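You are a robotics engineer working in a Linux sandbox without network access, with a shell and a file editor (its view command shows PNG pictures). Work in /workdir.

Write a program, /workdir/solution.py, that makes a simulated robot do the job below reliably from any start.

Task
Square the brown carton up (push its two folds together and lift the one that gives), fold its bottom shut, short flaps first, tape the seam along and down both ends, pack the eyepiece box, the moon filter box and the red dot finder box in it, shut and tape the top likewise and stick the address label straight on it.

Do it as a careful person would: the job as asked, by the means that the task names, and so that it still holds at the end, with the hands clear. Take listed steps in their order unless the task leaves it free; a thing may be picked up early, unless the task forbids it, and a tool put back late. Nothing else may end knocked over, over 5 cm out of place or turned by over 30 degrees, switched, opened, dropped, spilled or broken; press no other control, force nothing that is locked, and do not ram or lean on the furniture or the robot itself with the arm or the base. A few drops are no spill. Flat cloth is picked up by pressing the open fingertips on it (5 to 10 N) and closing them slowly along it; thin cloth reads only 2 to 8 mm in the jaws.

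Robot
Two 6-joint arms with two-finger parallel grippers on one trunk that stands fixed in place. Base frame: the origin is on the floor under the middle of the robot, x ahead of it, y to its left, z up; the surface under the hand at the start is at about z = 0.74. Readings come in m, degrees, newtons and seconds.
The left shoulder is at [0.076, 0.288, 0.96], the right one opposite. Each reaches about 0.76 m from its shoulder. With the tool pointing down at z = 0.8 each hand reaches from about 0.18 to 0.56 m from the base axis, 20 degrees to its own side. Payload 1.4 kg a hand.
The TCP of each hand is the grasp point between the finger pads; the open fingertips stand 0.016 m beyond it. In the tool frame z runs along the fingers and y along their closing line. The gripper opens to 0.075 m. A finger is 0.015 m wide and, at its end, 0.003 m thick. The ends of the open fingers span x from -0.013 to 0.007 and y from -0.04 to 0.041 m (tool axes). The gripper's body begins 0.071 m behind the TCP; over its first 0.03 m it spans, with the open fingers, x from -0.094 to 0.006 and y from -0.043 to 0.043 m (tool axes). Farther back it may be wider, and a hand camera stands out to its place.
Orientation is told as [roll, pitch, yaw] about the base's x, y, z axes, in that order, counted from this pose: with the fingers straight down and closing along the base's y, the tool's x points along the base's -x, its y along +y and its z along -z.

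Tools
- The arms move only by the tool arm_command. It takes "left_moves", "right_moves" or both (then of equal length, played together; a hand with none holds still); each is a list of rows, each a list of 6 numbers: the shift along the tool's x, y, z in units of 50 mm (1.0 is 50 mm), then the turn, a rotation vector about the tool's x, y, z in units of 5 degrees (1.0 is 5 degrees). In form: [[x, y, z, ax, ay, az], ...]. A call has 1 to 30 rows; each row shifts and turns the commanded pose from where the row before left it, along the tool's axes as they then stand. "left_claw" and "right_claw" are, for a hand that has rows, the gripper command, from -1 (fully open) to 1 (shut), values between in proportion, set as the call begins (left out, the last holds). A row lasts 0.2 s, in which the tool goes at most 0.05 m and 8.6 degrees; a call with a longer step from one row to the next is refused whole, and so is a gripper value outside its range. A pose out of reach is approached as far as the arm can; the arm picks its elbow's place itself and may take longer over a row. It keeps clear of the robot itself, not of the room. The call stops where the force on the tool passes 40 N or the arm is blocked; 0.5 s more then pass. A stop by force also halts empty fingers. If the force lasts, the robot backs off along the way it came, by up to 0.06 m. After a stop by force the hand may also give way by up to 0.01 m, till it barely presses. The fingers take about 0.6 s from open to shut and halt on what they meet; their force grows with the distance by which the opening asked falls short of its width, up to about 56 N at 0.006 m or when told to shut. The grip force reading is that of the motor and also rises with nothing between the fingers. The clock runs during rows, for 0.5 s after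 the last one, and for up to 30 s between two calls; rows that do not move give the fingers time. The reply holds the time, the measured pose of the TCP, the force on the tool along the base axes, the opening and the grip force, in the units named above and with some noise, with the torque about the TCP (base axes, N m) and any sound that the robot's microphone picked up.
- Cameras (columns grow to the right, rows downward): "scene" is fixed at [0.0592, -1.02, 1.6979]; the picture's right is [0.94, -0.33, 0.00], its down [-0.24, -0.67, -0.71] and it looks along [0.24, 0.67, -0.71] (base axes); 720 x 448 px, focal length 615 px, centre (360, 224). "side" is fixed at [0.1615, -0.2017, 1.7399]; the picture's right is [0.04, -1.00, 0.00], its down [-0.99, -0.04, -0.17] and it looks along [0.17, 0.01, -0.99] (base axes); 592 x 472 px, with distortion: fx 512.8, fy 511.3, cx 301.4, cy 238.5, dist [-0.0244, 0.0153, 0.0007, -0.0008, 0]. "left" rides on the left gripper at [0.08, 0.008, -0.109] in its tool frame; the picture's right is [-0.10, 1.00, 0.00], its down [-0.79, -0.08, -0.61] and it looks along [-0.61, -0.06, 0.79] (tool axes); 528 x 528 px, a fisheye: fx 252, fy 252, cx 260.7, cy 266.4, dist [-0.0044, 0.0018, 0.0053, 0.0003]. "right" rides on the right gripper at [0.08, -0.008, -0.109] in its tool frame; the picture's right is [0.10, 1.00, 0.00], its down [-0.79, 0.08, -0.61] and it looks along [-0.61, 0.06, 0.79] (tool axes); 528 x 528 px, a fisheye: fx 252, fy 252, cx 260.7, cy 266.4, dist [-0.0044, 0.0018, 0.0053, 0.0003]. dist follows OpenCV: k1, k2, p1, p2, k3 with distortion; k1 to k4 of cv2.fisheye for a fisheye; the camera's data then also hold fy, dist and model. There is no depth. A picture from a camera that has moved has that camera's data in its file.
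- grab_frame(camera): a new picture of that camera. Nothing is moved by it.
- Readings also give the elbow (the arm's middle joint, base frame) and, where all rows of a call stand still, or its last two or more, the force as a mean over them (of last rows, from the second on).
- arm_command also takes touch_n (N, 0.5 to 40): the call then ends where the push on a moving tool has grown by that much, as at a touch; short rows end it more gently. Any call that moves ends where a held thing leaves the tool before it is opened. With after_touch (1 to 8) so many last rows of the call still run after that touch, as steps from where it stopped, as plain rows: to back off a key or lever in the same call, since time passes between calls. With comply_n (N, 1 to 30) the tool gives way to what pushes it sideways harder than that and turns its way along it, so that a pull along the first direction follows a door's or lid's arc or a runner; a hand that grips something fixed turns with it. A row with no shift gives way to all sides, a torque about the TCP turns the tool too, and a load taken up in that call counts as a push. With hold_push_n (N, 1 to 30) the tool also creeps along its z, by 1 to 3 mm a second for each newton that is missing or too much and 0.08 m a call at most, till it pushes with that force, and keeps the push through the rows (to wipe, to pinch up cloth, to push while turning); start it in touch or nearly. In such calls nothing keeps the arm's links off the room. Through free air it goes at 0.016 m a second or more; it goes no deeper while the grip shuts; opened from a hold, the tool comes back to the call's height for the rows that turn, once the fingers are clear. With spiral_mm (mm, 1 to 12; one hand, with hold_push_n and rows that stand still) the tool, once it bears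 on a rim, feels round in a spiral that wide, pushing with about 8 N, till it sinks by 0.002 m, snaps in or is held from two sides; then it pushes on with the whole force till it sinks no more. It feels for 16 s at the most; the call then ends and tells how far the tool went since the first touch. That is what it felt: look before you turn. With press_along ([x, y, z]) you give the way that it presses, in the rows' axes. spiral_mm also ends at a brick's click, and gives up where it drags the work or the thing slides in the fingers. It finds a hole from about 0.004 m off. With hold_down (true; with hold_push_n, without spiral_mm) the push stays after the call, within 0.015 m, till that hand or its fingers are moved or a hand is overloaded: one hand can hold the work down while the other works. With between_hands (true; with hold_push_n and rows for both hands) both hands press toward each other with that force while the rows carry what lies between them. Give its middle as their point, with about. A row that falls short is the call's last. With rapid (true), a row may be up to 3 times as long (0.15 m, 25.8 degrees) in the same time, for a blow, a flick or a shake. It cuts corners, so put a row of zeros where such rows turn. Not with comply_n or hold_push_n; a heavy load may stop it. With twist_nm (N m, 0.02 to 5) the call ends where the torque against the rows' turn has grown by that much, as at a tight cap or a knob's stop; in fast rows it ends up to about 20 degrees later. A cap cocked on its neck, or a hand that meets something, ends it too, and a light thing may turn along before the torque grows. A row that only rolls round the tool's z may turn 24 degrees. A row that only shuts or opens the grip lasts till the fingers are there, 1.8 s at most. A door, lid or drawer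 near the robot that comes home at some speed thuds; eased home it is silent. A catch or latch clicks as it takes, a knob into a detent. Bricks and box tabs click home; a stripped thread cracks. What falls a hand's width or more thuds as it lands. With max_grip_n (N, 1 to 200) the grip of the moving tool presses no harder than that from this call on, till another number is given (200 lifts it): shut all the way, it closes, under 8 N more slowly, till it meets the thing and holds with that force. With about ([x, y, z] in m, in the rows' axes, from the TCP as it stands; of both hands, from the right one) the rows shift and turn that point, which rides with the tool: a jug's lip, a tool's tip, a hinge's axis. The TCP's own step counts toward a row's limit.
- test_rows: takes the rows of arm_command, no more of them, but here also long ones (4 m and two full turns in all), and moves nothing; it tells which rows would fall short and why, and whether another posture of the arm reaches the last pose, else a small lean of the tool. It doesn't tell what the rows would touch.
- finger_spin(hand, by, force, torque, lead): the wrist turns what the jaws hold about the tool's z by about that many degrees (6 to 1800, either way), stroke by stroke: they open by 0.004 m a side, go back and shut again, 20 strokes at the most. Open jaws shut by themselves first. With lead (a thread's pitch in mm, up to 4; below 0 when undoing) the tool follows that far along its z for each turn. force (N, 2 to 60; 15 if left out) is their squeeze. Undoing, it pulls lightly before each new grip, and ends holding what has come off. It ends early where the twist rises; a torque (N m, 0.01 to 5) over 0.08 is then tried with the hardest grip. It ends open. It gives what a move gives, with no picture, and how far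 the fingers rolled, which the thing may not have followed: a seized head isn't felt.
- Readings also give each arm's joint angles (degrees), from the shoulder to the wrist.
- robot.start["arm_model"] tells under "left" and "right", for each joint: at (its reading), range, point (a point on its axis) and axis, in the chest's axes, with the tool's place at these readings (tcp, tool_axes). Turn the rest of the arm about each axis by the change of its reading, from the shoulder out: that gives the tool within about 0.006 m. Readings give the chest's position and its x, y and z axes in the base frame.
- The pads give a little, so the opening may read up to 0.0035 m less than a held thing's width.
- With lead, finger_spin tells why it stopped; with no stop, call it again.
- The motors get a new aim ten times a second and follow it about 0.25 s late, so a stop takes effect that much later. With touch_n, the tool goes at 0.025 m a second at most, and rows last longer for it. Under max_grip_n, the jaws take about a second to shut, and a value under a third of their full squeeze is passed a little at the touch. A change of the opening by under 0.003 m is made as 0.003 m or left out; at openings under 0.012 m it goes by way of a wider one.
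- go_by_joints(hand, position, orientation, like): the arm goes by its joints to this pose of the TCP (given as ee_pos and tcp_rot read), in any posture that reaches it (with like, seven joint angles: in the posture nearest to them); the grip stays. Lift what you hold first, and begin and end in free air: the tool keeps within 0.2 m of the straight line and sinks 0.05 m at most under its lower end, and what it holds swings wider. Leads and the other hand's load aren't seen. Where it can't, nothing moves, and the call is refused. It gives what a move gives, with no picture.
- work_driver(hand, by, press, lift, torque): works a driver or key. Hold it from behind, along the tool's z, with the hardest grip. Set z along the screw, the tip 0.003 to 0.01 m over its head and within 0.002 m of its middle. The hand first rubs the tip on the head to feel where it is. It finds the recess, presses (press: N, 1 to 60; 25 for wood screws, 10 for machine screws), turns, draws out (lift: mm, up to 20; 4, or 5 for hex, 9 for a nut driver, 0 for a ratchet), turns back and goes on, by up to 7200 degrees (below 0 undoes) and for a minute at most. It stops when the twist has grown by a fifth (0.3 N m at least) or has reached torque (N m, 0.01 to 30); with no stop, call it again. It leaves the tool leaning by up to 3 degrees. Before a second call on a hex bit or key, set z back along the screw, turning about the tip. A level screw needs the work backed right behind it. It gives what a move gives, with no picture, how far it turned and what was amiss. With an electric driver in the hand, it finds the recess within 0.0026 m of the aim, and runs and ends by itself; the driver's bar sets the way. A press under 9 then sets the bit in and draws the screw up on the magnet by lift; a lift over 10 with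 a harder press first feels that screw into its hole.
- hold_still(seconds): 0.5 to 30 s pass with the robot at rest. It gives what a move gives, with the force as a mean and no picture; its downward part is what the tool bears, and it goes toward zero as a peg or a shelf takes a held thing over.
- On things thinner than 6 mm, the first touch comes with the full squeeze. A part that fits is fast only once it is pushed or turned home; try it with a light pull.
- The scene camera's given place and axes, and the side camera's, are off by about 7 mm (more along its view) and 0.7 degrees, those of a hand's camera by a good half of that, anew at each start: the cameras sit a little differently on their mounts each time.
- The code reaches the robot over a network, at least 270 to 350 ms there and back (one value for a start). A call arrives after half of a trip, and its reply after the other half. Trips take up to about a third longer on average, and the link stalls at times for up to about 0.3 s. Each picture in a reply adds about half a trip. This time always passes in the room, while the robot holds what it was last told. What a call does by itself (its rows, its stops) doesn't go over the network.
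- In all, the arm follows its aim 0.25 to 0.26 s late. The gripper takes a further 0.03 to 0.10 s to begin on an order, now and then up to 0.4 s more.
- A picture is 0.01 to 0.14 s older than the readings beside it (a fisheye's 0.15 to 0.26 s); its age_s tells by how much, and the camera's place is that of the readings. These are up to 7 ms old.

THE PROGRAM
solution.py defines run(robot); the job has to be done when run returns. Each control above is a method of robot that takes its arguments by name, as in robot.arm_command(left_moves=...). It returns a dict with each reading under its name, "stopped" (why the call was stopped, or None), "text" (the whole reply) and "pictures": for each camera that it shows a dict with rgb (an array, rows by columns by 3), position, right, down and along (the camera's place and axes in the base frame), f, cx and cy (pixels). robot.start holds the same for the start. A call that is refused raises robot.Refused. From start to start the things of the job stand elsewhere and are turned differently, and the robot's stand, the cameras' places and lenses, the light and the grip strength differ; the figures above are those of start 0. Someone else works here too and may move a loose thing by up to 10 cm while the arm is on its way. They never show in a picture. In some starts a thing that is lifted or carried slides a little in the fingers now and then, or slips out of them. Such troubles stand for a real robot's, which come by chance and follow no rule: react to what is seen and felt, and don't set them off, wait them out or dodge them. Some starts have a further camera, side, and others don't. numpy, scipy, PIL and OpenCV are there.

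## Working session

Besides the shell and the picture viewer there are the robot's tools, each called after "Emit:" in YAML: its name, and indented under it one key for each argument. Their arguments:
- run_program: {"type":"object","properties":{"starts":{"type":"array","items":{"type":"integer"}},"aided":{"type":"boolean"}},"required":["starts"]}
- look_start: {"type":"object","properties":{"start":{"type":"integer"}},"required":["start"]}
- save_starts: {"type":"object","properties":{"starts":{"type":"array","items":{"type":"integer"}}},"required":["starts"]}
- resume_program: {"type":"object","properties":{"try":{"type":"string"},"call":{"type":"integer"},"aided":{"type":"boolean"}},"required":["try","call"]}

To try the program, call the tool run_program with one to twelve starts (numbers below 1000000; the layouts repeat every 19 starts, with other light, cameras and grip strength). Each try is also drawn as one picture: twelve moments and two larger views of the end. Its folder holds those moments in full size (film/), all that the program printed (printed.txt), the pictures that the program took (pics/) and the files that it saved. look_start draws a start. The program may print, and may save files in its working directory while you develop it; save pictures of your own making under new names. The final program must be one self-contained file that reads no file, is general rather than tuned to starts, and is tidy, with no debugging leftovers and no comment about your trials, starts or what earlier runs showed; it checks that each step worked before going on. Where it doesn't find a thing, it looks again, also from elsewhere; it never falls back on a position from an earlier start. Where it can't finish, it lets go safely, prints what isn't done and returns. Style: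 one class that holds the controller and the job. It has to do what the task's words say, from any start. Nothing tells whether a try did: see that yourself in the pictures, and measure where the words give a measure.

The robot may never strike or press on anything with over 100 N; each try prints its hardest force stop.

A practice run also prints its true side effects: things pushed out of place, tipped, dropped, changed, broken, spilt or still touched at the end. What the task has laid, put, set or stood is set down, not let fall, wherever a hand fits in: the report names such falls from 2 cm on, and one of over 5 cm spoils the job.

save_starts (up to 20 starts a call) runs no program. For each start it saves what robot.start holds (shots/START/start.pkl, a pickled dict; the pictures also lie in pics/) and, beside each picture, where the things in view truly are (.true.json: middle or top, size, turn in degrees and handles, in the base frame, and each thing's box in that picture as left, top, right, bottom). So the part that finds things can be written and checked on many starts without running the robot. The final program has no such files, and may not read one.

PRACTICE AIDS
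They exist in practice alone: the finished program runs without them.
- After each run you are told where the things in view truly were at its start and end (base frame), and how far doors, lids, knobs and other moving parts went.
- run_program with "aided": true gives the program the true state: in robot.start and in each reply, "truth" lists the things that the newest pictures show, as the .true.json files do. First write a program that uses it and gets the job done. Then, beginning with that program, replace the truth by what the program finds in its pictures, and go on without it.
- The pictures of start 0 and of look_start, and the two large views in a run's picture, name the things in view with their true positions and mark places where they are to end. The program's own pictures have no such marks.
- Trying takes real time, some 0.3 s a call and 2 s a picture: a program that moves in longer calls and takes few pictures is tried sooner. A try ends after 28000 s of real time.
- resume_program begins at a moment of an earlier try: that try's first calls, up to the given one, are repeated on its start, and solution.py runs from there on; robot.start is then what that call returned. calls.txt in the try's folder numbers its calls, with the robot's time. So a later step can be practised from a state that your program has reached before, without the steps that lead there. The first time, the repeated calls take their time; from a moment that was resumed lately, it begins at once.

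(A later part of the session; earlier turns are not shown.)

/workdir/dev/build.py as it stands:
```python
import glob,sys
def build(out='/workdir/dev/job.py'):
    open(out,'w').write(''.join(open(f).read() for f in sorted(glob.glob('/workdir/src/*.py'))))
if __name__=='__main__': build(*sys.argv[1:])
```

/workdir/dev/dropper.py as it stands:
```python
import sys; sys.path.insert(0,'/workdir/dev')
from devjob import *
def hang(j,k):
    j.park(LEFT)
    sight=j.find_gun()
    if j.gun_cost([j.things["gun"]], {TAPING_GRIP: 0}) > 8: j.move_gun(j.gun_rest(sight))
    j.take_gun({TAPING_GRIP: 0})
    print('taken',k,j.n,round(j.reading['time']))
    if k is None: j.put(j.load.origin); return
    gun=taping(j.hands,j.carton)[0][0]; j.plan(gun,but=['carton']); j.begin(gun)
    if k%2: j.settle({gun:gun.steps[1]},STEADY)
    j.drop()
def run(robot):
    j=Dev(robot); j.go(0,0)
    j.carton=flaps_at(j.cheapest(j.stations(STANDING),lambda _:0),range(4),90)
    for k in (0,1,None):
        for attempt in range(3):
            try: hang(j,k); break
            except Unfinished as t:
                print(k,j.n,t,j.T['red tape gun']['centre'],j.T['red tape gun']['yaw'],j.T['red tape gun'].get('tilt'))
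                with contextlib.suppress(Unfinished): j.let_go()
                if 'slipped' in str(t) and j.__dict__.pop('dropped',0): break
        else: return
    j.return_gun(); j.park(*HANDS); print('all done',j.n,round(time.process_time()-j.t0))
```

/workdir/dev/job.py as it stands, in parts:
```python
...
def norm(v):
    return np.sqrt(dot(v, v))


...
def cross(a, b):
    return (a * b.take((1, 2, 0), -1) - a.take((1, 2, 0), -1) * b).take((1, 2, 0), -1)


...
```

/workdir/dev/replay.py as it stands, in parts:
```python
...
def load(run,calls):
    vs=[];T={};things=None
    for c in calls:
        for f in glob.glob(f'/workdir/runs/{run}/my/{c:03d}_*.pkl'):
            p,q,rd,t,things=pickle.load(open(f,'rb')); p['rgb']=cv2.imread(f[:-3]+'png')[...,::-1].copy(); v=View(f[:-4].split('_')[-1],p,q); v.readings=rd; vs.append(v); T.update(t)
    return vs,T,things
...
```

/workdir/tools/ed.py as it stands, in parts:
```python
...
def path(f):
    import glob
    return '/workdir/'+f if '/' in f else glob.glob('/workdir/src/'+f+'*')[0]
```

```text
truly, at the end (base frame, m): brown carton middle [0.479, -0.136, 0.792], turned -52.0 degrees; eyepiece box middle [0.433, -0.166, 0.767], turned 127.0 degrees; brown carton inside top [0.418, -0.183, 0.748], turned -52.0 degrees; moon filter box middle [0.483, -0.202, 0.76], turned 125.0 degrees; red dot finder box middle [0.43, -0.178, 0.809], turned 128.0 degrees; address label middle [0.404, -0.205, 0.845], turned -143.0 degrees; brown carton back top flap middle [0.392, -0.212, 0.843], turned to 90.2 degrees (shut 90.0, open 0.0); brown carton right top flap middle [0.461, -0.241, 0.839], turned to 89.9 degrees (shut 90.0, open 0.0); brown carton back wall middle [0.362, -0.235, 0.792], turned to 92.6 degrees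 (shut 90.0, open 0.0); brown carton right wall middle [0.486, -0.27, 0.792], turned to 87.4 degrees (shut 90.0, open 0.0); brown carton front top flap middle [0.449, -0.159, 0.843], turned to 90.2 degrees (shut 90.0, open 0.0); red tape gun middle [0.468, -0.502, 0.769], turned 0.0 degrees; brown carton left top flap middle [0.38, -0.13, 0.837], turned to 93.7 degrees (shut 90.0, open 0.0); goods board middle [0.355, 0.103, 0.744], turned -86.0 degrees; brown carton back bottom flap middle [0.392, -0.212, 0.742], turned to 90.0 degrees (shut 90.0, open 0.0); brown carton left wall middle [0.355, -0.101, 0.792], turned to 87.4 degrees (shut 90.0, open 0.0)
truly, parts that move: brown carton front bottom flap turns from 90 (shut) to 0 (open) degrees: 0 at the start, -1.7 to 90.4 on the way, 90 at the end; brown carton left bottom flap turns from 90 (shut) to 0 (open) degrees: 0 at the start, 0 to 154.3 on the way, 89.7 at the end; brown carton back bottom flap turns from 90 (shut) to 0 (open) degrees: 0 at the start, -9.9 to 90.3 on the way, 90 at the end; brown carton right bottom flap turns from 90 (shut) to 0 (open) degrees: -0 at the start, -0 to 146.4 on the way, 89.7 at the end; brown carton left wall turns from 90 (shut) to 0 (open) degrees: 2 at the start, 2 to 135 on the way, 87.4 at the end; brown carton back wall turns from 90 (shut) to 0 (open) degrees: 178 at the start, 45 to 178 on the way, 92.6 at the end; brown carton right wall turns from 90 (shut) to 0 (open) degrees: 2 at the start, 2 to 135 on the way, 87.4 at the end; brown carton left top flap turns from 90 (shut) to 0 (open) degrees: 0 at the start, 0 to 155.3 on the way, 93.7 at the end

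start 239: the program ran to its end; ended at 1125 s after 612 calls; force stops 0; side effects: none; picture: runs/090_start239/film.png
truly, at the start (base frame, m): eyepiece box middle [0.49, 0.174, 0.771], turned 156.0 degrees; brown carton inside top [0.487, -0.081, 0.818], turned -95.0 degrees; moon filter box middle [0.426, 0.203, 0.761], turned 156.0 degrees; red dot finder box middle [0.362, 0.232, 0.769], turned 156.0 degrees; address label middle [0.611, 0.18, 0.815], turned -111.0 degrees; goods board middle [0.426, 0.203, 0.744], turned 156.0 degrees; brown carton front bottom flap middle [0.443, -0.077, 0.742], turned to 0.0 degrees (shut 90.0, open 0.0); brown carton back bottom flap middle [0.431, -0.227, 0.751], turned to 0.0 degrees (shut 90.0, open 0.0); brown carton left bottom flap middle [0.449, -0.047, 0.748], turned to 0.0 degrees (shut 90.0, open 0.0); brown carton right bottom flap middle [0.432, -0.257, 0.744], turned to -0.0 degrees (shut 90.0, open 0.0); brown carton left wall middle [0.534, -0.054, 0.748], turned to 2.0 degrees (shut 90.0, open 0.0); brown carton back wall middle [0.519, -0.234, 0.751], turned to 178.0 degrees (shut 90.0, open 0.0); label feeder middle [0.635, 0.171, 0.777], turned -111.0 degrees; brown carton right wall middle [0.517, -0.264, 0.744], turned to 2.0 degrees (shut 90.0, open 0.0); brown carton left top flap middle [0.618, -0.061, 0.748], turned to 0.0 degrees (shut 90.0, open 0.0); brown carton front top flap middle [0.62, -0.091, 0.742], turned to 0.0 degrees (shut 90.0, open 0.0)
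truly, at the end (base frame, m): brown carton middle [0.489, 0.006, 0.792], turned -40.0 degrees; eyepiece box middle [0.416, -0.059, 0.768], turned -41.0 degrees; brown carton inside top [0.44, -0.053, 0.748], turned -40.0 degrees; moon filter box middle [0.451, -0.114, 0.76], turned 140.0 degrees; red dot finder box middle [0.432, -0.066, 0.808], turned 139.0 degrees; address label middle [0.423, -0.075, 0.845], turned -131.0 degrees; goods board middle [0.426, 0.203, 0.744], turned 156.0 degrees; brown carton left top flap middle [0.389, -0.009, 0.836], turned to 94.3 degrees (shut 90.0, open 0.0); brown carton left wall middle [0.36, 0.015, 0.792], turned to 88.1 degrees (shut 90.0, open 0.0); red tape gun middle [0.523, -0.506, 0.769], turned -4.0 degrees; brown carton front top flap middle [0.464, -0.023, 0.843], turned to 90.3 degrees (shut 90.0, open 0.0); brown carton back wall middle [0.394, -0.114, 0.792], turned to 91.9 degrees (shut 90.0, open 0.0); brown carton back top flap middle [0.418, -0.085, 0.843], turned to 90.2 degrees (shut 90.0, open 0.0); brown carton right top flap middle [0.493, -0.099, 0.839], turned to 90.0 degrees (shut 90.0, open 0.0); brown carton left bottom flap middle [0.39, -0.009, 0.745], turned to 89.7 degrees (shut 90.0, open 0.0); brown carton right wall middle [0.523, -0.123, 0.792], turned to 88.1 degrees (shut 90.0, open 0.0)
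truly, parts that move: brown carton front bottom flap turns from 90 (shut) to 0 (open) degrees: 0 at the start, 0 to 90.4 on the way, 90 at the end; brown carton back bottom flap turns from 90 (shut) to 0 (open) degrees: 0 at the start, -9.8 to 90.4 on the way, 90 at the end; brown carton left bottom flap turns from 90 (shut) to 0 (open) degrees: 0 at the start, 0 to 149.1 on the way, 89.7 at the end; brown carton right bottom flap turns from 90 (shut) to 0 (open) degrees: -0 at the start, -0 to 151.2 on the way, 89.7 at the end; brown carton left wall turns from 90 (shut) to 0 (open) degrees: 2 at the start, 2 to 135 on the way, 88.1 at the end; brown carton back wall turns from 90 (shut) to 0 (open) degrees: 178 at the start, 45 to 178 on the way, 91.9 at the end; brown carton right wall turns from 90 (shut) to 0 (open) degrees: 2 at the start, 2 to 135 on the way, 88.1 at the end; brown carton left top flap turns from 90 (shut) to 0 (open) degrees: 0 at the start, -1 to 155.6 on the way, 94.3 at the end

start 240: the program ran to its end; ended at 1289 s after 708 calls; force stops 0; side effects: none; picture: runs/090_start240/film.png
truly, at the start (base frame, m): brown carton middle [0.366, -0.108, 0.742], turned -74.0 degrees; eyepiece box middle [0.433, 0.285, 0.771], turned -84.0 degrees; brown carton inside top [0.323, -0.12, 0.818], turned -74.0 degrees; moon filter box middle [0.441, 0.215, 0.761], turned -84.0 degrees; red dot finder box middle [0.449, 0.145, 0.769], turned -84.0 degrees; address label middle [0.587, 0.248, 0.815], turned -96.0 degrees; brown carton left wall middle [0.358, -0.079, 0.748], turned to 2.0 degrees (shut 90.0, open 0.0); brown carton left bottom flap middle [0.276, -0.101, 0.748], turned to 0.0 degrees (shut 90.0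, open 0.0); brown carton front bottom flap middle [0.28, -0.131, 0.742], turned to 0.0 degrees (shut 90.0, open 0.0); brown carton left top flap middle [0.44, -0.056, 0.748], turned to 0.0 degrees (shut 90.0, open 0.0); goods board middle [0.441, 0.215, 0.744], turned -84.0 degrees; brown carton front top flap middle [0.451, -0.084, 0.742], turned to 0.0 degrees (shut 90.0, open 0.0); brown carton back wall middle [0.406, -0.252, 0.751], turned to 178.0 degrees (shut 90.0, open 0.0); brown carton back bottom flap middle [0.321, -0.276, 0.751], turned to 0.0 degrees (shut 90.0, open 0.0); brown carton back top flap middle [0.492, -0.228, 0.751], turned to 0.0 degrees (shut 90.0, open 0.0); brown carton right wall middle [0.414, -0.281, 0.744], turned to 2.0 degrees (shut 90.0, open 0.0)
truly, at the end (base frame, m): brown carton middle [0.469, -0.074, 0.792], turned -49.0 degrees; eyepiece box middle [0.426, -0.101, 0.767], turned 129.0 degrees; brown carton inside top [0.411, -0.124, 0.748], turned -49.0 degrees; moon filter box middle [0.475, -0.133, 0.76], turned 131.0 degrees; red dot finder box middle [0.424, -0.114, 0.809], turned 132.0 degrees; address label middle [0.388, -0.136, 0.845], turned -141.0 degrees; red tape gun middle [0.453, -0.406, 0.769], turned -3.0 degrees; goods board middle [0.441, 0.213, 0.744], turned -83.0 degrees; brown carton back top flap middle [0.381, -0.148, 0.843], turned to 90.3 degrees (shut 90.0, open 0.0); brown carton right top flap middle [0.456, -0.175, 0.839], turned to 90.0 degrees (shut 90.0, open 0.0); brown carton back wall middle [0.352, -0.173, 0.792], turned to 89.4 degrees (shut 90.0, open 0.0); brown carton right wall middle [0.48, -0.204, 0.792], turned to 90.6 degrees (shut 90.0, open 0.0); brown carton front top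 flap middle [0.44, -0.099, 0.843], turned to 90.3 degrees (shut 90.0, open 0.0); brown carton left top flap middle [0.365, -0.072, 0.838], turned to 92.4 degrees (shut 90.0, open 0.0); label feeder middle [0.613, 0.245, 0.777], turned -96.0 degrees; brown carton left wall middle [0.341, -0.043, 0.792], turned to 90.6 degrees (shut 90.0, open 0.0)
truly, parts that move: brown carton left wall turns from 90 (shut) to 0 (open) degrees: 2 at the start, 2 to 135 on the way, 90.6 at the end; brown carton left bottom flap turns from 90 (shut) to 0 (open) degrees: 0 at the start, 0 to 149.9 on the way, 89.7 at the end; brown carton front bottom flap turns from 90 (shut) to 0 (open) degrees: 0 at the start, -3.4 to 90.4 on the way, 90 at the end; brown carton left top flap turns from 90 (shut) to 0 (open) degrees: 0 at the start, 0 to 152.5 on the way, 92.4 at the end; brown carton front top flap turns from 90 (shut) to 0 (open) degrees: 0 at the start, -2.7 to 90.4 on the way, 90.3 at the end; brown carton back wall turns from 90 (shut) to 0 (open) degrees: 178 at the start, 45 to 178 on the way, 89.4 at the end; brown carton back bottom flap turns from 90 (shut) to 0 (open) degrees: 0 at the start, -8.9 to 90.3 on the way, 90 at the end; brown carton back top flap turns from 90 (shut) to 0 (open) degrees: 0 at the start, -0.5 to 90.5 on the way, 90.3 at the end
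Trying to pack the eyepiece box: the eyepiece box does not show in the carton.
Trying to pack the moon filter box: the fingers missed the moon filter box.
Trying to pack the moon filter box: the moon filter box stays on its side.
Trying to pack the moon filter box: the moon filter box does not show in the carton.

start 241: the program ran to its end; ended at 1324 s after 708 calls; force stops 0; side effects: none; picture: runs/090_start241/film.png
truly, at the start (base frame, m): brown carton middle [0.44, -0.17, 0.742], turned -90.0 degrees; eyepiece box middle [0.452, 0.251, 0.771], turned -148.0 degrees; brown carton inside top [0.395, -0.17, 0.818], turned -90.0 degrees; moon filter box middle [0.393, 0.213, 0.761], turned -148.0 degrees; red dot finder box middle [0.334, 0.175, 0.769], turned -148.0 degrees; address label middle [0.564, 0.11, 0.815], turned -90.0 degrees; goods board middle [0.393, 0.213, 0.744], turned -148.0 degrees; brown carton left bottom flap middle [0.355, -0.14, 0.748], turned to 0.0 degrees (shut 90.0, open 0.0); brown carton front bottom flap middle [0.351, -0.17, 0.742], turned to 0.0 degrees (shut 90.0, open 0.0); brown carton left wall middle [0.44, -0.14, 0.748], turned to 2.0 degrees (shut 90.0, open 0.0); brown carton back bottom flap middle [0.351, -0.32, 0.751], turned to 0.0 degrees (shut 90.0, open 0.0); label feeder middle [0.59, 0.11, 0.777], turned -90.0 degrees; brown carton back wall middle [0.44, -0.32, 0.751], turned to 178.0 degrees (shut 90.0, open 0.0); brown carton left top flap middle [0.525, -0.14, 0.748], turned to 0.0 degrees (shut 90.0, open 0.0); brown carton front top flap middle [0.529, -0.17, 0.742], turned to 0.0 degrees (shut 90.0, open 0.0); brown carton back top flap middle [0.529, -0.32, 0.751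], turned to 0.0 degrees (shut 90.0, open 0.0)
truly, at the end (base frame, m): brown carton middle [0.467, -0.092, 0.792], turned -49.0 degrees; brown carton inside top [0.409, -0.142, 0.748], turned -49.0 degrees; moon filter box middle [0.47, -0.151, 0.76], turned 131.0 degrees; red dot finder box middle [0.417, -0.134, 0.809], turned 133.0 degrees; address label middle [0.383, -0.154, 0.845], turned -141.0 degrees; goods board middle [0.392, 0.214, 0.744], turned -147.0 degrees; brown carton back top flap middle [0.377, -0.165, 0.843], turned to 90.3 degrees (shut 90.0, open 0.0); brown carton right top flap middle [0.453, -0.192, 0.839], turned to 90.1 degrees (shut 90.0, open 0.0); brown carton back wall middle [0.348, -0.19, 0.792], turned to 88.9 degrees (shut 90.0, open 0.0); red tape gun middle [0.46, -0.488, 0.769], turned 0.0 degrees; brown carton right wall middle [0.477, -0.222, 0.792], turned to 91.1 degrees (shut 90.0, open 0.0); brown carton front top flap middle [0.438, -0.117, 0.843], turned to 90.3 degrees (shut 90.0, open 0.0); brown carton left top flap middle [0.362, -0.089, 0.836], turned to 95.4 degrees (shut 90.0, open 0.0); brown carton back bottom flap middle [0.377, -0.165, 0.742], turned to 90.0 degrees (shut 90.0, open 0.0); label feeder middle [0.59, 0.11, 0.777], turned -90.0 degrees; brown carton left wall middle [0.338, -0.06, 0.792], turned to 91.1 degrees (shut 90.0, open 0.0)
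truly, parts that move: brown carton left bottom flap turns from 90 (shut) to 0 (open) degrees: 0 at the start, 0 to 149.3 on the way, 89.7 at the end; brown carton front bottom flap turns from 90 (shut) to 0 (open) degrees: 0 at the start, -2.5 to 90.3 on the way, 90 at the end; brown carton left wall turns from 90 (shut) to 0 (open) degrees: 2 at the start, 2 to 135 on the way, 91.1 at the end; brown carton back bottom flap turns from 90 (shut) to 0 (open) degrees: 0 at the start, -10.1 to 90.3 on the way, 90 at the end; brown carton back wall turns from 90 (shut) to 0 (open) degrees: 178 at the start, 45 to 178 on the way, 88.9 at the end; brown carton left top flap turns from 90 (shut) to 0 (open) degrees: 0 at the start, 0 to 157.8 on the way, 95.4 at the end; brown carton front top flap turns from 90 (shut) to 0 (open) degrees: 0 at the start, -3.1 to 90.4 on the way, 90.3 at the end; brown carton back top flap turns from 90 (shut) to 0 (open) degrees: 0 at the start, -0.6 to 90.5 on the way, 90.3 at the end
Trying to pack the eyepiece box: the eyepiece box does not show in the carton.
Trying to pack the moon filter box: the moon filter box slipped out of the fingers.
Trying to pack the moon filter box: the moon filter box is no longer where it was.
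Trying to pack the moon filter box: the moon filter box does not show in the carton.

start 242: the program ran to its end; ended at 1250 s after 655 calls; force stops 0; side effects: none; picture: runs/090_start242/film.png
truly, at the start (base frame, m): brown carton middle [0.34, -0.12, 0.742], turned -90.0 degrees; eyepiece box middle [0.376, 0.163, 0.771], turned 178.0 degrees; brown carton inside top [0.295, -0.12, 0.818], turned -90.0 degrees; moon filter box middle [0.306, 0.165, 0.761], turned 178.0 degrees; red dot finder box middle [0.236, 0.167, 0.769], turned 178.0 degrees; address label middle [0.464, 0.16, 0.815], turned -90.0 degrees; brown carton left wall middle [0.34, -0.09, 0.748], turned to 2.0 degrees (shut 90.0, open 0.0); brown carton left bottom flap middle [0.255, -0.09, 0.748], turned to 0.0 degrees (shut 90.0, open 0.0); goods board middle [0.306, 0.165, 0.744], turned 178.0 degrees; brown carton front bottom flap middle [0.251, -0.12, 0.742], turned to 0.0 degrees (shut 90.0, open 0.0); brown carton left top flap middle [0.425, -0.09, 0.748], turned to 0.0 degrees (shut 90.0, open 0.0); brown carton front top flap middle [0.429, -0.12, 0.742], turned to 0.0 degrees (shut 90.0, open 0.0); label feeder middle [0.49, 0.16, 0.777], turned -90.0 degrees; brown carton back wall middle [0.34, -0.27, 0.751], turned to 178.0 degrees (shut 90.0, open 0.0); brown carton back bottom flap middle [0.251, -0.27, 0.751], turned to 0.0 degrees (shut 90.0, open 0.0); brown carton back top flap middle [0.429, -0.27, 0.751], turned to 0.0 degrees (shut 90.0, open 0.0)
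truly, at the end (base frame, m): brown carton middle [0.413, -0.091, 0.792], turned -53.0 degrees; eyepiece box middle [0.364, -0.122, 0.765], turned -48.0 degrees; brown carton inside top [0.351, -0.137, 0.748], turned -53.0 degrees; moon filter box middle [0.416, -0.157, 0.76], turned 125.0 degrees; red dot finder box middle [0.362, -0.131, 0.807], turned 129.0 degrees; address label middle [0.366, -0.128, 0.845], turned -146.0 degrees; red tape gun middle [0.359, -0.44, 0.769], turned 0.0 degrees; brown carton right top flap middle [0.393, -0.195, 0.839], turned to 90.0 degrees (shut 90.0, open 0.0); brown carton back top flap middle [0.324, -0.165, 0.843], turned to 90.0 degrees (shut 90.0, open 0.0); goods board middle [0.306, 0.165, 0.744], turned 178.0 degrees; brown carton right wall middle [0.417, -0.225, 0.792], turned to 87.5 degrees (shut 90.0, open 0.0); brown carton back wall middle [0.294, -0.188, 0.792], turned to 92.5 degrees (shut 90.0, open 0.0); label feeder middle [0.49, 0.16, 0.777], turned -90.0 degrees; brown carton front top flap middle [0.382, -0.114, 0.843], turned to 90.3 degrees (shut 90.0, open 0.0); brown carton left top flap middle [0.313, -0.083, 0.837], turned to 93.1 degrees (shut 90.0, open 0.0); brown carton back bottom flap middle [0.324, -0.165, 0.742], turned to 90.0 degrees (shut 90.0, open 0.0)
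truly, parts that move: brown carton left wall turns from 90 (shut) to 0 (open) degrees: 2 at the start, 2 to 135 on the way, 87.5 at the end; brown carton left bottom flap turns from 90 (shut) to 0 (open) degrees: 0 at the start, -0.5 to 150.4 on the way, 89.7 at the end; brown carton front bottom flap turns from 90 (shut) to 0 (open) degrees: 0 at the start, -1.6 to 90.4 on the way, 90 at the end; brown carton left top flap turns from 90 (shut) to 0 (open) degrees: 0 at the start, 0 to 154.2 on the way, 93.1 at the end; brown carton front top flap turns from 90 (shut) to 0 (open) degrees: 0 at the start, -2 to 90.4 on the way, 90.3 at the end; brown carton back wall turns from 90 (shut) to 0 (open) degrees: 178 at the start, 45 to 178 on the way, 92.5 at the end; brown carton back bottom flap turns from 90 (shut) to 0 (open) degrees: 0 at the start, -8.7 to 90.4 on the way, 90 at the end; brown carton back top flap turns from 90 (shut) to 0 (open) degrees: 0 at the start, -0.9 to 90.4 on the way, 90 at the end
Trying to tape the top: the hands were stopped on their way.

start 243: the program ran to its end; ended at 1486 s after 744 calls; force stops 0; side effects: none; picture: runs/090_start243/film.png
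truly, at the start (base frame, m): brown carton middle [0.296, -0.172, 0.742], turned -90.0 degrees; eyepiece box middle [0.279, -0.009, 0.771], turned 77.0 degrees; brown carton inside top [0.251, -0.171, 0.818], turned -90.0 degrees; moon filter box middle [0.295, 0.059, 0.761], turned 77.0 degrees; red dot finder box middle [0.31, 0.127, 0.769], turned 77.0 degrees; address label middle [0.464, 0.139, 0.815], turned -77.0 degrees; goods board middle [0.295, 0.059, 0.744], turned 77.0 degrees; label feeder middle [0.49, 0.145, 0.777], turned -77.0 degrees; brown carton back wall middle [0.295, -0.321, 0.751], turned to 178.0 degrees (shut 90.0, open 0.0); brown carton left wall middle [0.296, -0.141, 0.748], turned to 2.0 degrees (shut 90.0, open 0.0); brown carton back top flap middle [0.384, -0.322, 0.751], turned to 0.0 degrees (shut 90.0, open 0.0); brown carton front top flap middle [0.385, -0.172, 0.742], turned to 0.0 degrees (shut 90.0, open 0.0); brown carton left top flap middle [0.381, -0.142, 0.748], turned to 0.0 degrees (shut 90.0, open 0.0); brown carton right wall middle [0.295, -0.352, 0.744], turned to 2.0 degrees (shut 90.0, open 0.0); brown carton back bottom flap middle [0.207, -0.321, 0.751], turned to 0.0 degrees (shut 90.0, open 0.0); brown carton front bottom flap middle [0.207, -0.171, 0.742], turned to 0.0 degrees (shut 90.0, open 0.0)
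truly, at the end (base frame, m): brown carton middle [0.453, -0.102, 0.792], turned -55.0 degrees; eyepiece box middle [0.412, -0.127, 0.765], turned -55.0 degrees; brown carton inside top [0.39, -0.145, 0.748], turned -55.0 degrees; moon filter box middle [0.465, -0.171, 0.76], turned -54.0 degrees; red dot finder box middle [0.407, -0.137, 0.807], turned -55.0 degrees; address label middle [0.369, -0.154, 0.845], turned -145.0 degrees; brown carton right top flap middle [0.43, -0.205, 0.839], turned to 89.9 degrees (shut 90.0, open 0.0); red tape gun middle [0.364, -0.502, 0.769], turned 8.0 degrees; brown carton back top flap middle [0.362, -0.173, 0.843], turned to 90.2 degrees (shut 90.0, open 0.0); brown carton right wall middle [0.453, -0.236, 0.792], turned to 87.4 degrees (shut 90.0, open 0.0); brown carton back wall middle [0.331, -0.194, 0.792], turned to 92.6 degrees (shut 90.0, open 0.0); label feeder middle [0.49, 0.144, 0.777], turned -77.0 degrees; goods board middle [0.295, 0.059, 0.744], turned 77.0 degrees; brown carton front top flap middle [0.422, -0.123, 0.843], turned to 89.9 degrees (shut 90.0, open 0.0); brown carton left top flap middle [0.354, -0.091, 0.838], turned to 92.5 degrees (shut 90.0, open 0.0); brown carton back bottom flap middle [0.362, -0.173, 0.742], turned to 90.0 degrees (shut 90.0, open 0.0)
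truly, parts that move: brown carton back wall turns from 90 (shut) to 0 (open) degrees: 178 at the start, 45 to 178 on the way, 92.6 at the end; brown carton left wall turns from 90 (shut) to 0 (open) degrees: 2 at the start, 2 to 135 on the way, 87.4 at the end; brown carton back top flap turns from 90 (shut) to 0 (open) degrees: 0 at the start, -0.8 to 90.4 on the way, 90.2 at the end; brown carton front top flap turns from 90 (shut) to 0 (open) degrees: 0 at the start, -1.4 to 90 on the way, 89.9 at the end; brown carton left top flap turns from 90 (shut) to 0 (open) degrees: 0 at the start, 0 to 153.5 on the way, 92.5 at the end; brown carton right wall turns from 90 (shut) to 0 (open) degrees: 2 at the start, 2 to 135 on the way, 87.4 at the end; brown carton back bottom flap turns from 90 (shut) to 0 (open) degrees: 0 at the start, -8.9 to 90.3 on the way, 90 at the end; brown carton front bottom flap turns from 90 (shut) to 0 (open) degrees: 0 at the start, -2.2 to 90.4 on the way, 90 at the end

start 244: the program ran to its end; ended at 1032 s after 571 calls; force stops 0; side effects: none; picture: runs/090_start244/film.png
truly, at the start (base frame, m): brown carton middle [0.425, -0.11, 0.742], turned -84.0 degrees; eyepiece box middle [0.425, 0.363, 0.771], turned -100.0 degrees; brown carton inside top [0.38, -0.115, 0.818], turned -84.0 degrees; moon filter box middle [0.413, 0.294, 0.761], turned -100.0 degrees; red dot finder box middle [0.4, 0.226, 0.769], turned -100.0 degrees; address label middle [0.566, 0.2, 0.815], turned -81.0 degrees; brown carton left bottom flap middle [0.337, -0.089, 0.748], turned to 0.0 degrees (shut 90.0, open 0.0); brown carton front bottom flap middle [0.336, -0.119, 0.742], turned to 0.0 degrees (shut 90.0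, open 0.0); brown carton left wall middle [0.422, -0.08, 0.748], turned to 2.0 degrees (shut 90.0, open 0.0); goods board middle [0.413, 0.294, 0.744], turned -100.0 degrees; brown carton back bottom flap middle [0.352, -0.268, 0.751], turned to 0.0 degrees (shut 90.0, open 0.0); brown carton back wall middle [0.441, -0.259, 0.751], turned to 178.0 degrees (shut 90.0, open 0.0); brown carton left top flap middle [0.506, -0.071, 0.748], turned to 0.0 degrees (shut 90.0, open 0.0); brown carton front top flap middle [0.513, -0.1, 0.742], turned to 0.0 degrees (shut 90.0, open 0.0); label feeder middle [0.592, 0.204, 0.777], turned -81.0 degrees; brown carton back top flap middle [0.529, -0.249, 0.751], turned to 0.0 degrees (shut 90.0, open 0.0)
truly, at the end (base frame, m): brown carton middle [0.435, -0.022, 0.792], turned -49.0 degrees; eyepiece box middle [0.39, -0.049, 0.767], turned 132.0 degrees; brown carton inside top [0.377, -0.072, 0.748], turned -49.0 degrees; moon filter box middle [0.438, -0.079, 0.76], turned 131.0 degrees; red dot finder box middle [0.391, -0.06, 0.809], turned 133.0 degrees; address label middle [0.393, -0.044, 0.845], turned -139.0 degrees; goods board middle [0.413, 0.294, 0.744], turned -100.0 degrees; red tape gun middle [0.462, -0.425, 0.769], turned -6.0 degrees; brown carton left top flap middle [0.33, -0.02, 0.838], turned to 91.9 degrees (shut 90.0, open 0.0); brown carton left wall middle [0.305, 0.009, 0.792], turned to 91.0 degrees (shut 90.0, open 0.0); brown carton right top flap middle [0.422, -0.122, 0.839], turned to 90.2 degrees (shut 90.0, open 0.0); brown carton back top flap middle [0.346, -0.095, 0.843], turned to 90.2 degrees (shut 90.0, open 0.0); brown carton right wall middle [0.446, -0.152, 0.792], turned to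 91.0 degrees (shut 90.0, open 0.0); brown carton front top flap middle [0.406, -0.047, 0.843], turned to 90.3 degrees (shut 90.0, open 0.0); label feeder middle [0.592, 0.204, 0.777], turned -81.0 degrees; brown carton back wall middle [0.317, -0.121, 0.792], turned to 89.0 degrees (shut 90.0, open 0.0)
truly, parts that move: brown carton left bottom flap turns from 90 (shut) to 0 (open) degrees: 0 at the start, 0 to 149 on the way, 89.7 at the end; brown carton front bottom flap turns from 90 (shut) to 0 (open) degrees: 0 at the start, -3.8 to 90.3 on the way, 90 at the end; brown carton left wall turns from 90 (shut) to 0 (open) degrees: 2 at the start, 2 to 135 on the way, 91 at the end; brown carton back bottom flap turns from 90 (shut) to 0 (open) degrees: 0 at the start, -7 to 90.3 on the way, 90 at the end; brown carton back wall turns from 90 (shut) to 0 (open) degrees: 178 at the start, 45 to 178 on the way, 89 at the end; brown carton left top flap turns from 90 (shut) to 0 (open) degrees: 0 at the start, -0.2 to 152.1 on the way, 91.9 at the end; brown carton front top flap turns from 90 (shut) to 0 (open) degrees: 0 at the start, -2.9 to 90.4 on the way, 90.3 at the end; brown carton back top flap turns from 90 (shut) to 0 (open) degrees: 0 at the start, -0.5 to 90.4 on the way, 90.2 at the end
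```

```bash
cd /workdir; ls runs/090_start233/film; ls runs/090_start233/pics | wc -l; ls runs/090_start233/pics | tail -8; head -c 600 runs/090_start233/pics/$(ls runs/090_start233/pics | grep json | tail -1); echo; tail -5 runs/090_start233/calls.txt | cut -c1-200; python -c "
from PIL import Image; import glob
for f in sorted(glob.glob('runs/090_start233/film/*'))[-3:]: print(f,Image.open(f).size)
print(Image.open('runs/090_start233/film.png').size)"
```

```text
00_0s.png
01_134s.png
02_240s.png
03_419s.png
04_583s.png
05_662s.png
06_702s.png
07_869s.png
08_946s.png
09_1038s.png
10_1106s.png
11_1168s.png
288
624_scene.json
624_scene.png
640_left.json
640_left.png
641_right.json
641_right.png
642_scene.json
642_scene.png
{"position": [0.2248, -0.7519, 1.4127], "right": [0.9483, -0.3174, 0.0], "down": [-0.2207, -0.6596, -0.7185], "along": [0.228, 0.6813, -0.6956], "f": 606.7, "cx": 360.0, "cy": 224.0, "age_s": 0.04}
605 1163.7 s arm_command
606 1164.0 s grab_frame
607 1164.5 s grab_frame
608 1165.0 s grab_frame
609 1168.2 s arm_command
runs/090_start233/film/09_1038s.png (640, 400)
runs/090_start233/film/10_1106s.png (640, 400)
runs/090_start233/film/11_1168s.png (640, 400)
(1280, 1000)
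```

View /workdir/runs/090_start242/film.png

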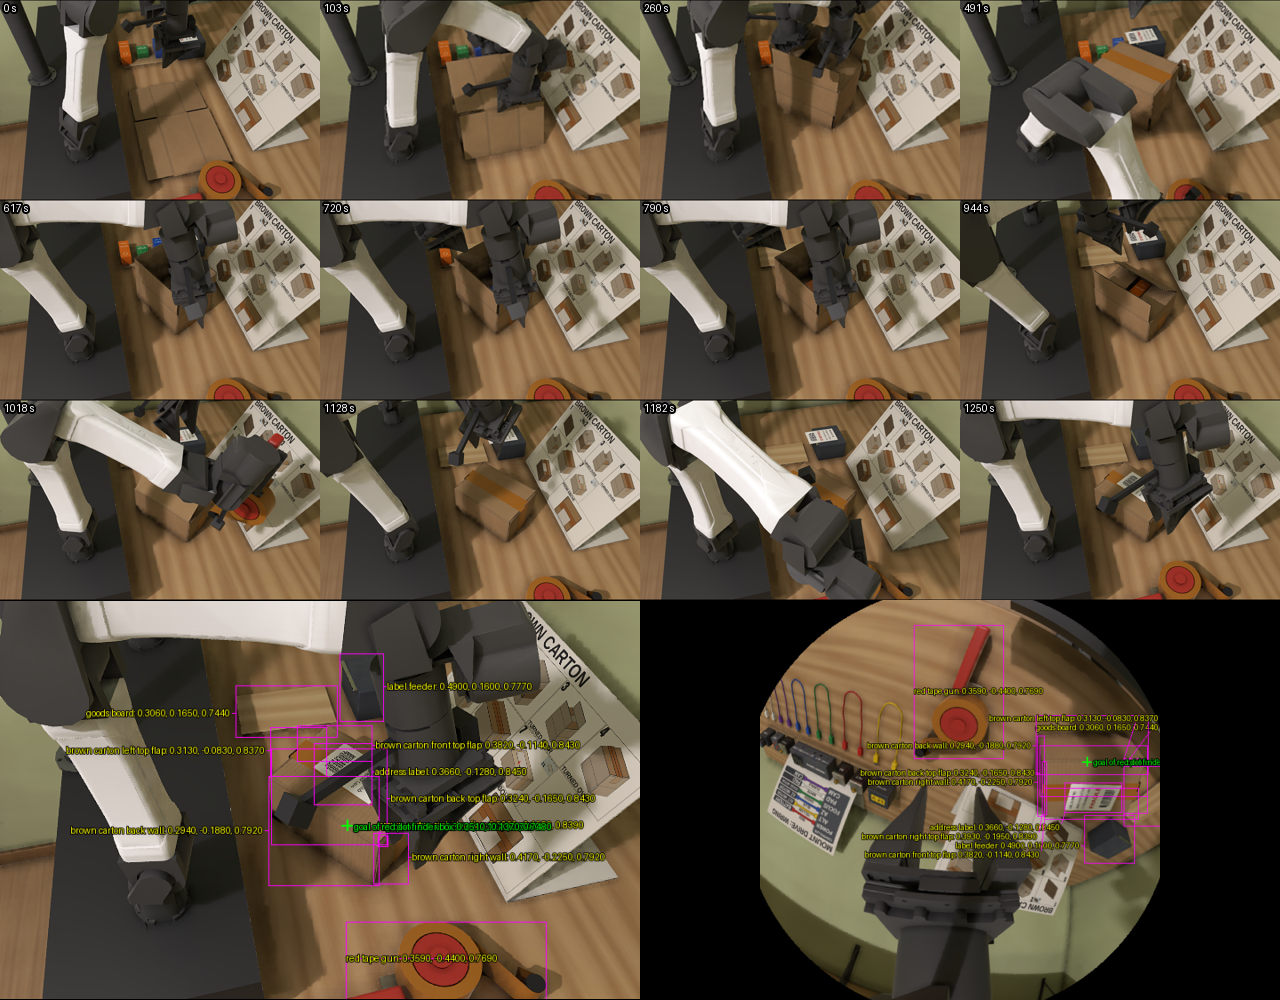

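```bash
cd /workdir && cat > /tmp/ends.py <<'EOF'
import sys,glob,json,os,re,cv2,numpy as np
END={233:(.385,-.081),234:(.396,-.164),235:(.477,-.121),236:(.402,-.06),237:(.383,-.093),238:(.42,-.185),239:(.441,-.054),240:(.41,-.123),241:(.408,-.141),242:(.353,-.14),243:(.392,-.148),244:(.376,-.071)}
def crop(f,c,size=210):
    d=json.load(open(f[:-3]+'json')); im=cv2.imread(f); eye=np.array(d['position']); A=np.array([d['right'],d['down'],d['along']])
    w=np.array(c)-eye; r=np.linalg.norm(w); w/=r; u=np.cross(w,[0,0,1.]); u/=np.linalg.norm(u); v=np.cross(w,u)
    g=np.linspace(-.15,.15,size)/r; P=(w+g[None,:,None]*u+g[:,None,None]*v)@A.T
    if 'dist' in d and len(d['dist'])==4:
        rr=np.hypot(P[...,0],P[...,1]); th=np.arctan2(rr,P[...,2]); k=th/rr
    else: k=1/P[...,2]
    o=cv2.remap(im,np.float32(d['cx']+d['f']*k*P[...,0]),np.float32(d['cy']+d['f']*k*P[...,1]),cv2.INTER_CUBIC)
    return np.clip(o*(150/np.percentile(o,75)),0,255).astype(np.uint8)
rows=[]
for s,(x,y) in END.items():
    D=f'/workdir/runs/090_start{s}/pics/'; N={int(os.path.basename(f).split('_')[0]):f for f in glob.glob(D+'*.png')}
    T=[n for n in sorted(N) if N[n].endswith('scene.png') and N.get(n-1,'').endswith('right.png') and N.get(n-2,'').endswith('left.png')]
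    a=T[-2]; ims=[crop(N[a-2],(x,y,.8)),crop(N[a],(x,y,.8)),crop(N[T[-1]-1],(x,y,.8))]
    cv2.putText(ims[0],str(s),(3,18),0,.6,(255,255,255),2); rows.append(np.hstack(ims))
cv2.imwrite('/tmp/ends090.png',np.vstack([np.hstack(rows[i:i+2]) for i in range(0,12,2)]))
EOF
python /tmp/ends.py
```

```text
(no output)
```

View /tmp/ends090.png

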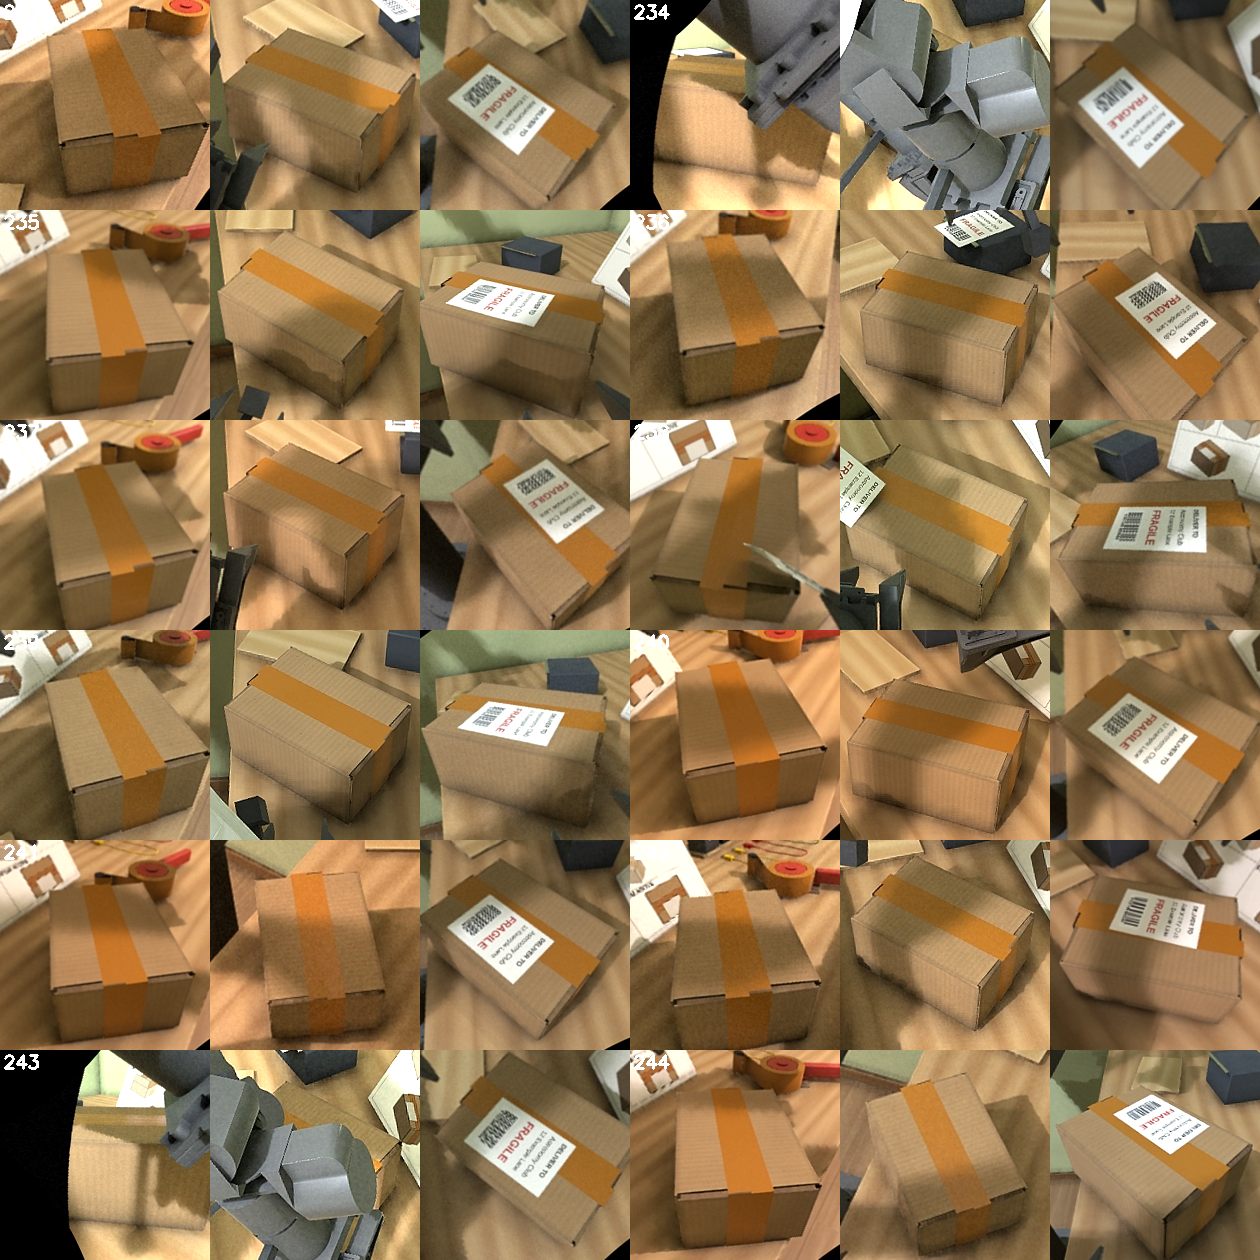

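```bash
cd /workdir && cat > /tmp/ends2.py <<'EOF'
exec(open('/tmp/ends.py').read().split('rows=[]')[0])
rows=[]
for s in (234,243):
    x,y=END[s]
    D=f'/workdir/runs/090_start{s}/pics/'; N={int(os.path.basename(f).split('_')[0]):f for f in glob.glob(D+'*.png')}
    T=[n for n in sorted(N) if N[n].endswith('scene.png') and N.get(n-1,'').endswith('right.png') and N.get(n-2,'').endswith('left.png')]
    print(s,T[-5:],[os.path.basename(N[n]) for n in sorted(N) if n>T[-3]])
    rows.append(np.hstack([crop(N[a-k],(x,y,.8)) for a in T[-4:-2] for k in (2,1,0)]))
cv2.imwrite('/tmp/ends090b.png',np.vstack(rows))
EOF
python /tmp/ends2.py; python - <<'EOF'
import pickle,glob,json
print(json.load(open(sorted(glob.glob('/workdir/runs/090_start236/pics/*scene.json'))[-1])).keys())
EOF
ls runs/090_start236; grep -c . runs/090_start236/calls.txt; grep -v "arm_command$\|grab_frame$" runs/090_start236/calls.txt | head -30
```

```text
234 [529, 547, 618, 647, 680] ['620_right.png', '621_scene.png', '627_right.png', '628_scene.png', '642_right.png', '643_scene.png', '645_left.png', '646_right.png', '647_scene.png', '650_left.png', '651_scene.png', '654_left.png', '655_scene.png', '662_right.png', '663_scene.png', '678_left.png', '679_right.png', '680_scene.png']
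243 [591, 618, 708, 737, 773] ['710_right.png', '711_scene.png', '717_right.png', '718_scene.png', '732_right.png', '733_scene.png', '735_left.png', '736_right.png', '737_scene.png', '740_left.png', '741_scene.png', '745_left.png', '746_scene.png', '753_right.png', '754_scene.png', '771_left.png', '772_right.png', '773_scene.png']
dict_keys(['position', 'right', 'down', 'along', 'f', 'cx', 'cy', 'age_s'])
calls.txt
film
film.png
pics
printed.txt
solution.py
595
40 108.6 s hold_still
70 179.0 s hold_still
87 206.2 s hold_still
107 246.8 s hold_still
124 281.1 s hold_still
145 314.9 s hold_still
162 340.8 s hold_still
379 754.5 s hold_still
395 779.3 s hold_still
412 813.1 s hold_still
428 846.5 s hold_still
446 876.1 s hold_still
461 900.6 s hold_still<string>:11: RuntimeWarning: divide by zero encountered in scalar divide
<string>:11: RuntimeWarning: invalid value encountered in multiply
<string>:11: RuntimeWarning: invalid value encountered in cast
```

View /tmp/ends090b.png

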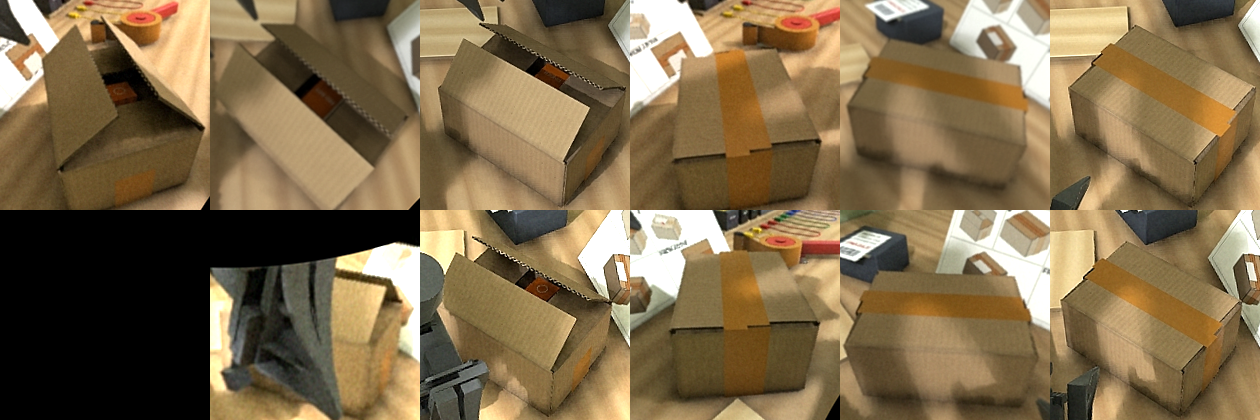

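```bash
cd /workdir && cmp solution.py /tmp/sol_090.py && python dev/build.py && sed 's/for k in (0,1,None):/for k in (int(os.getcwd()[-1])%2,None):/; s/j.return_gun(); j.park(\*HANDS); //' dev/dropper.py > solution.py && rm -f dev/resume.txt
```

```text
(no output)
```

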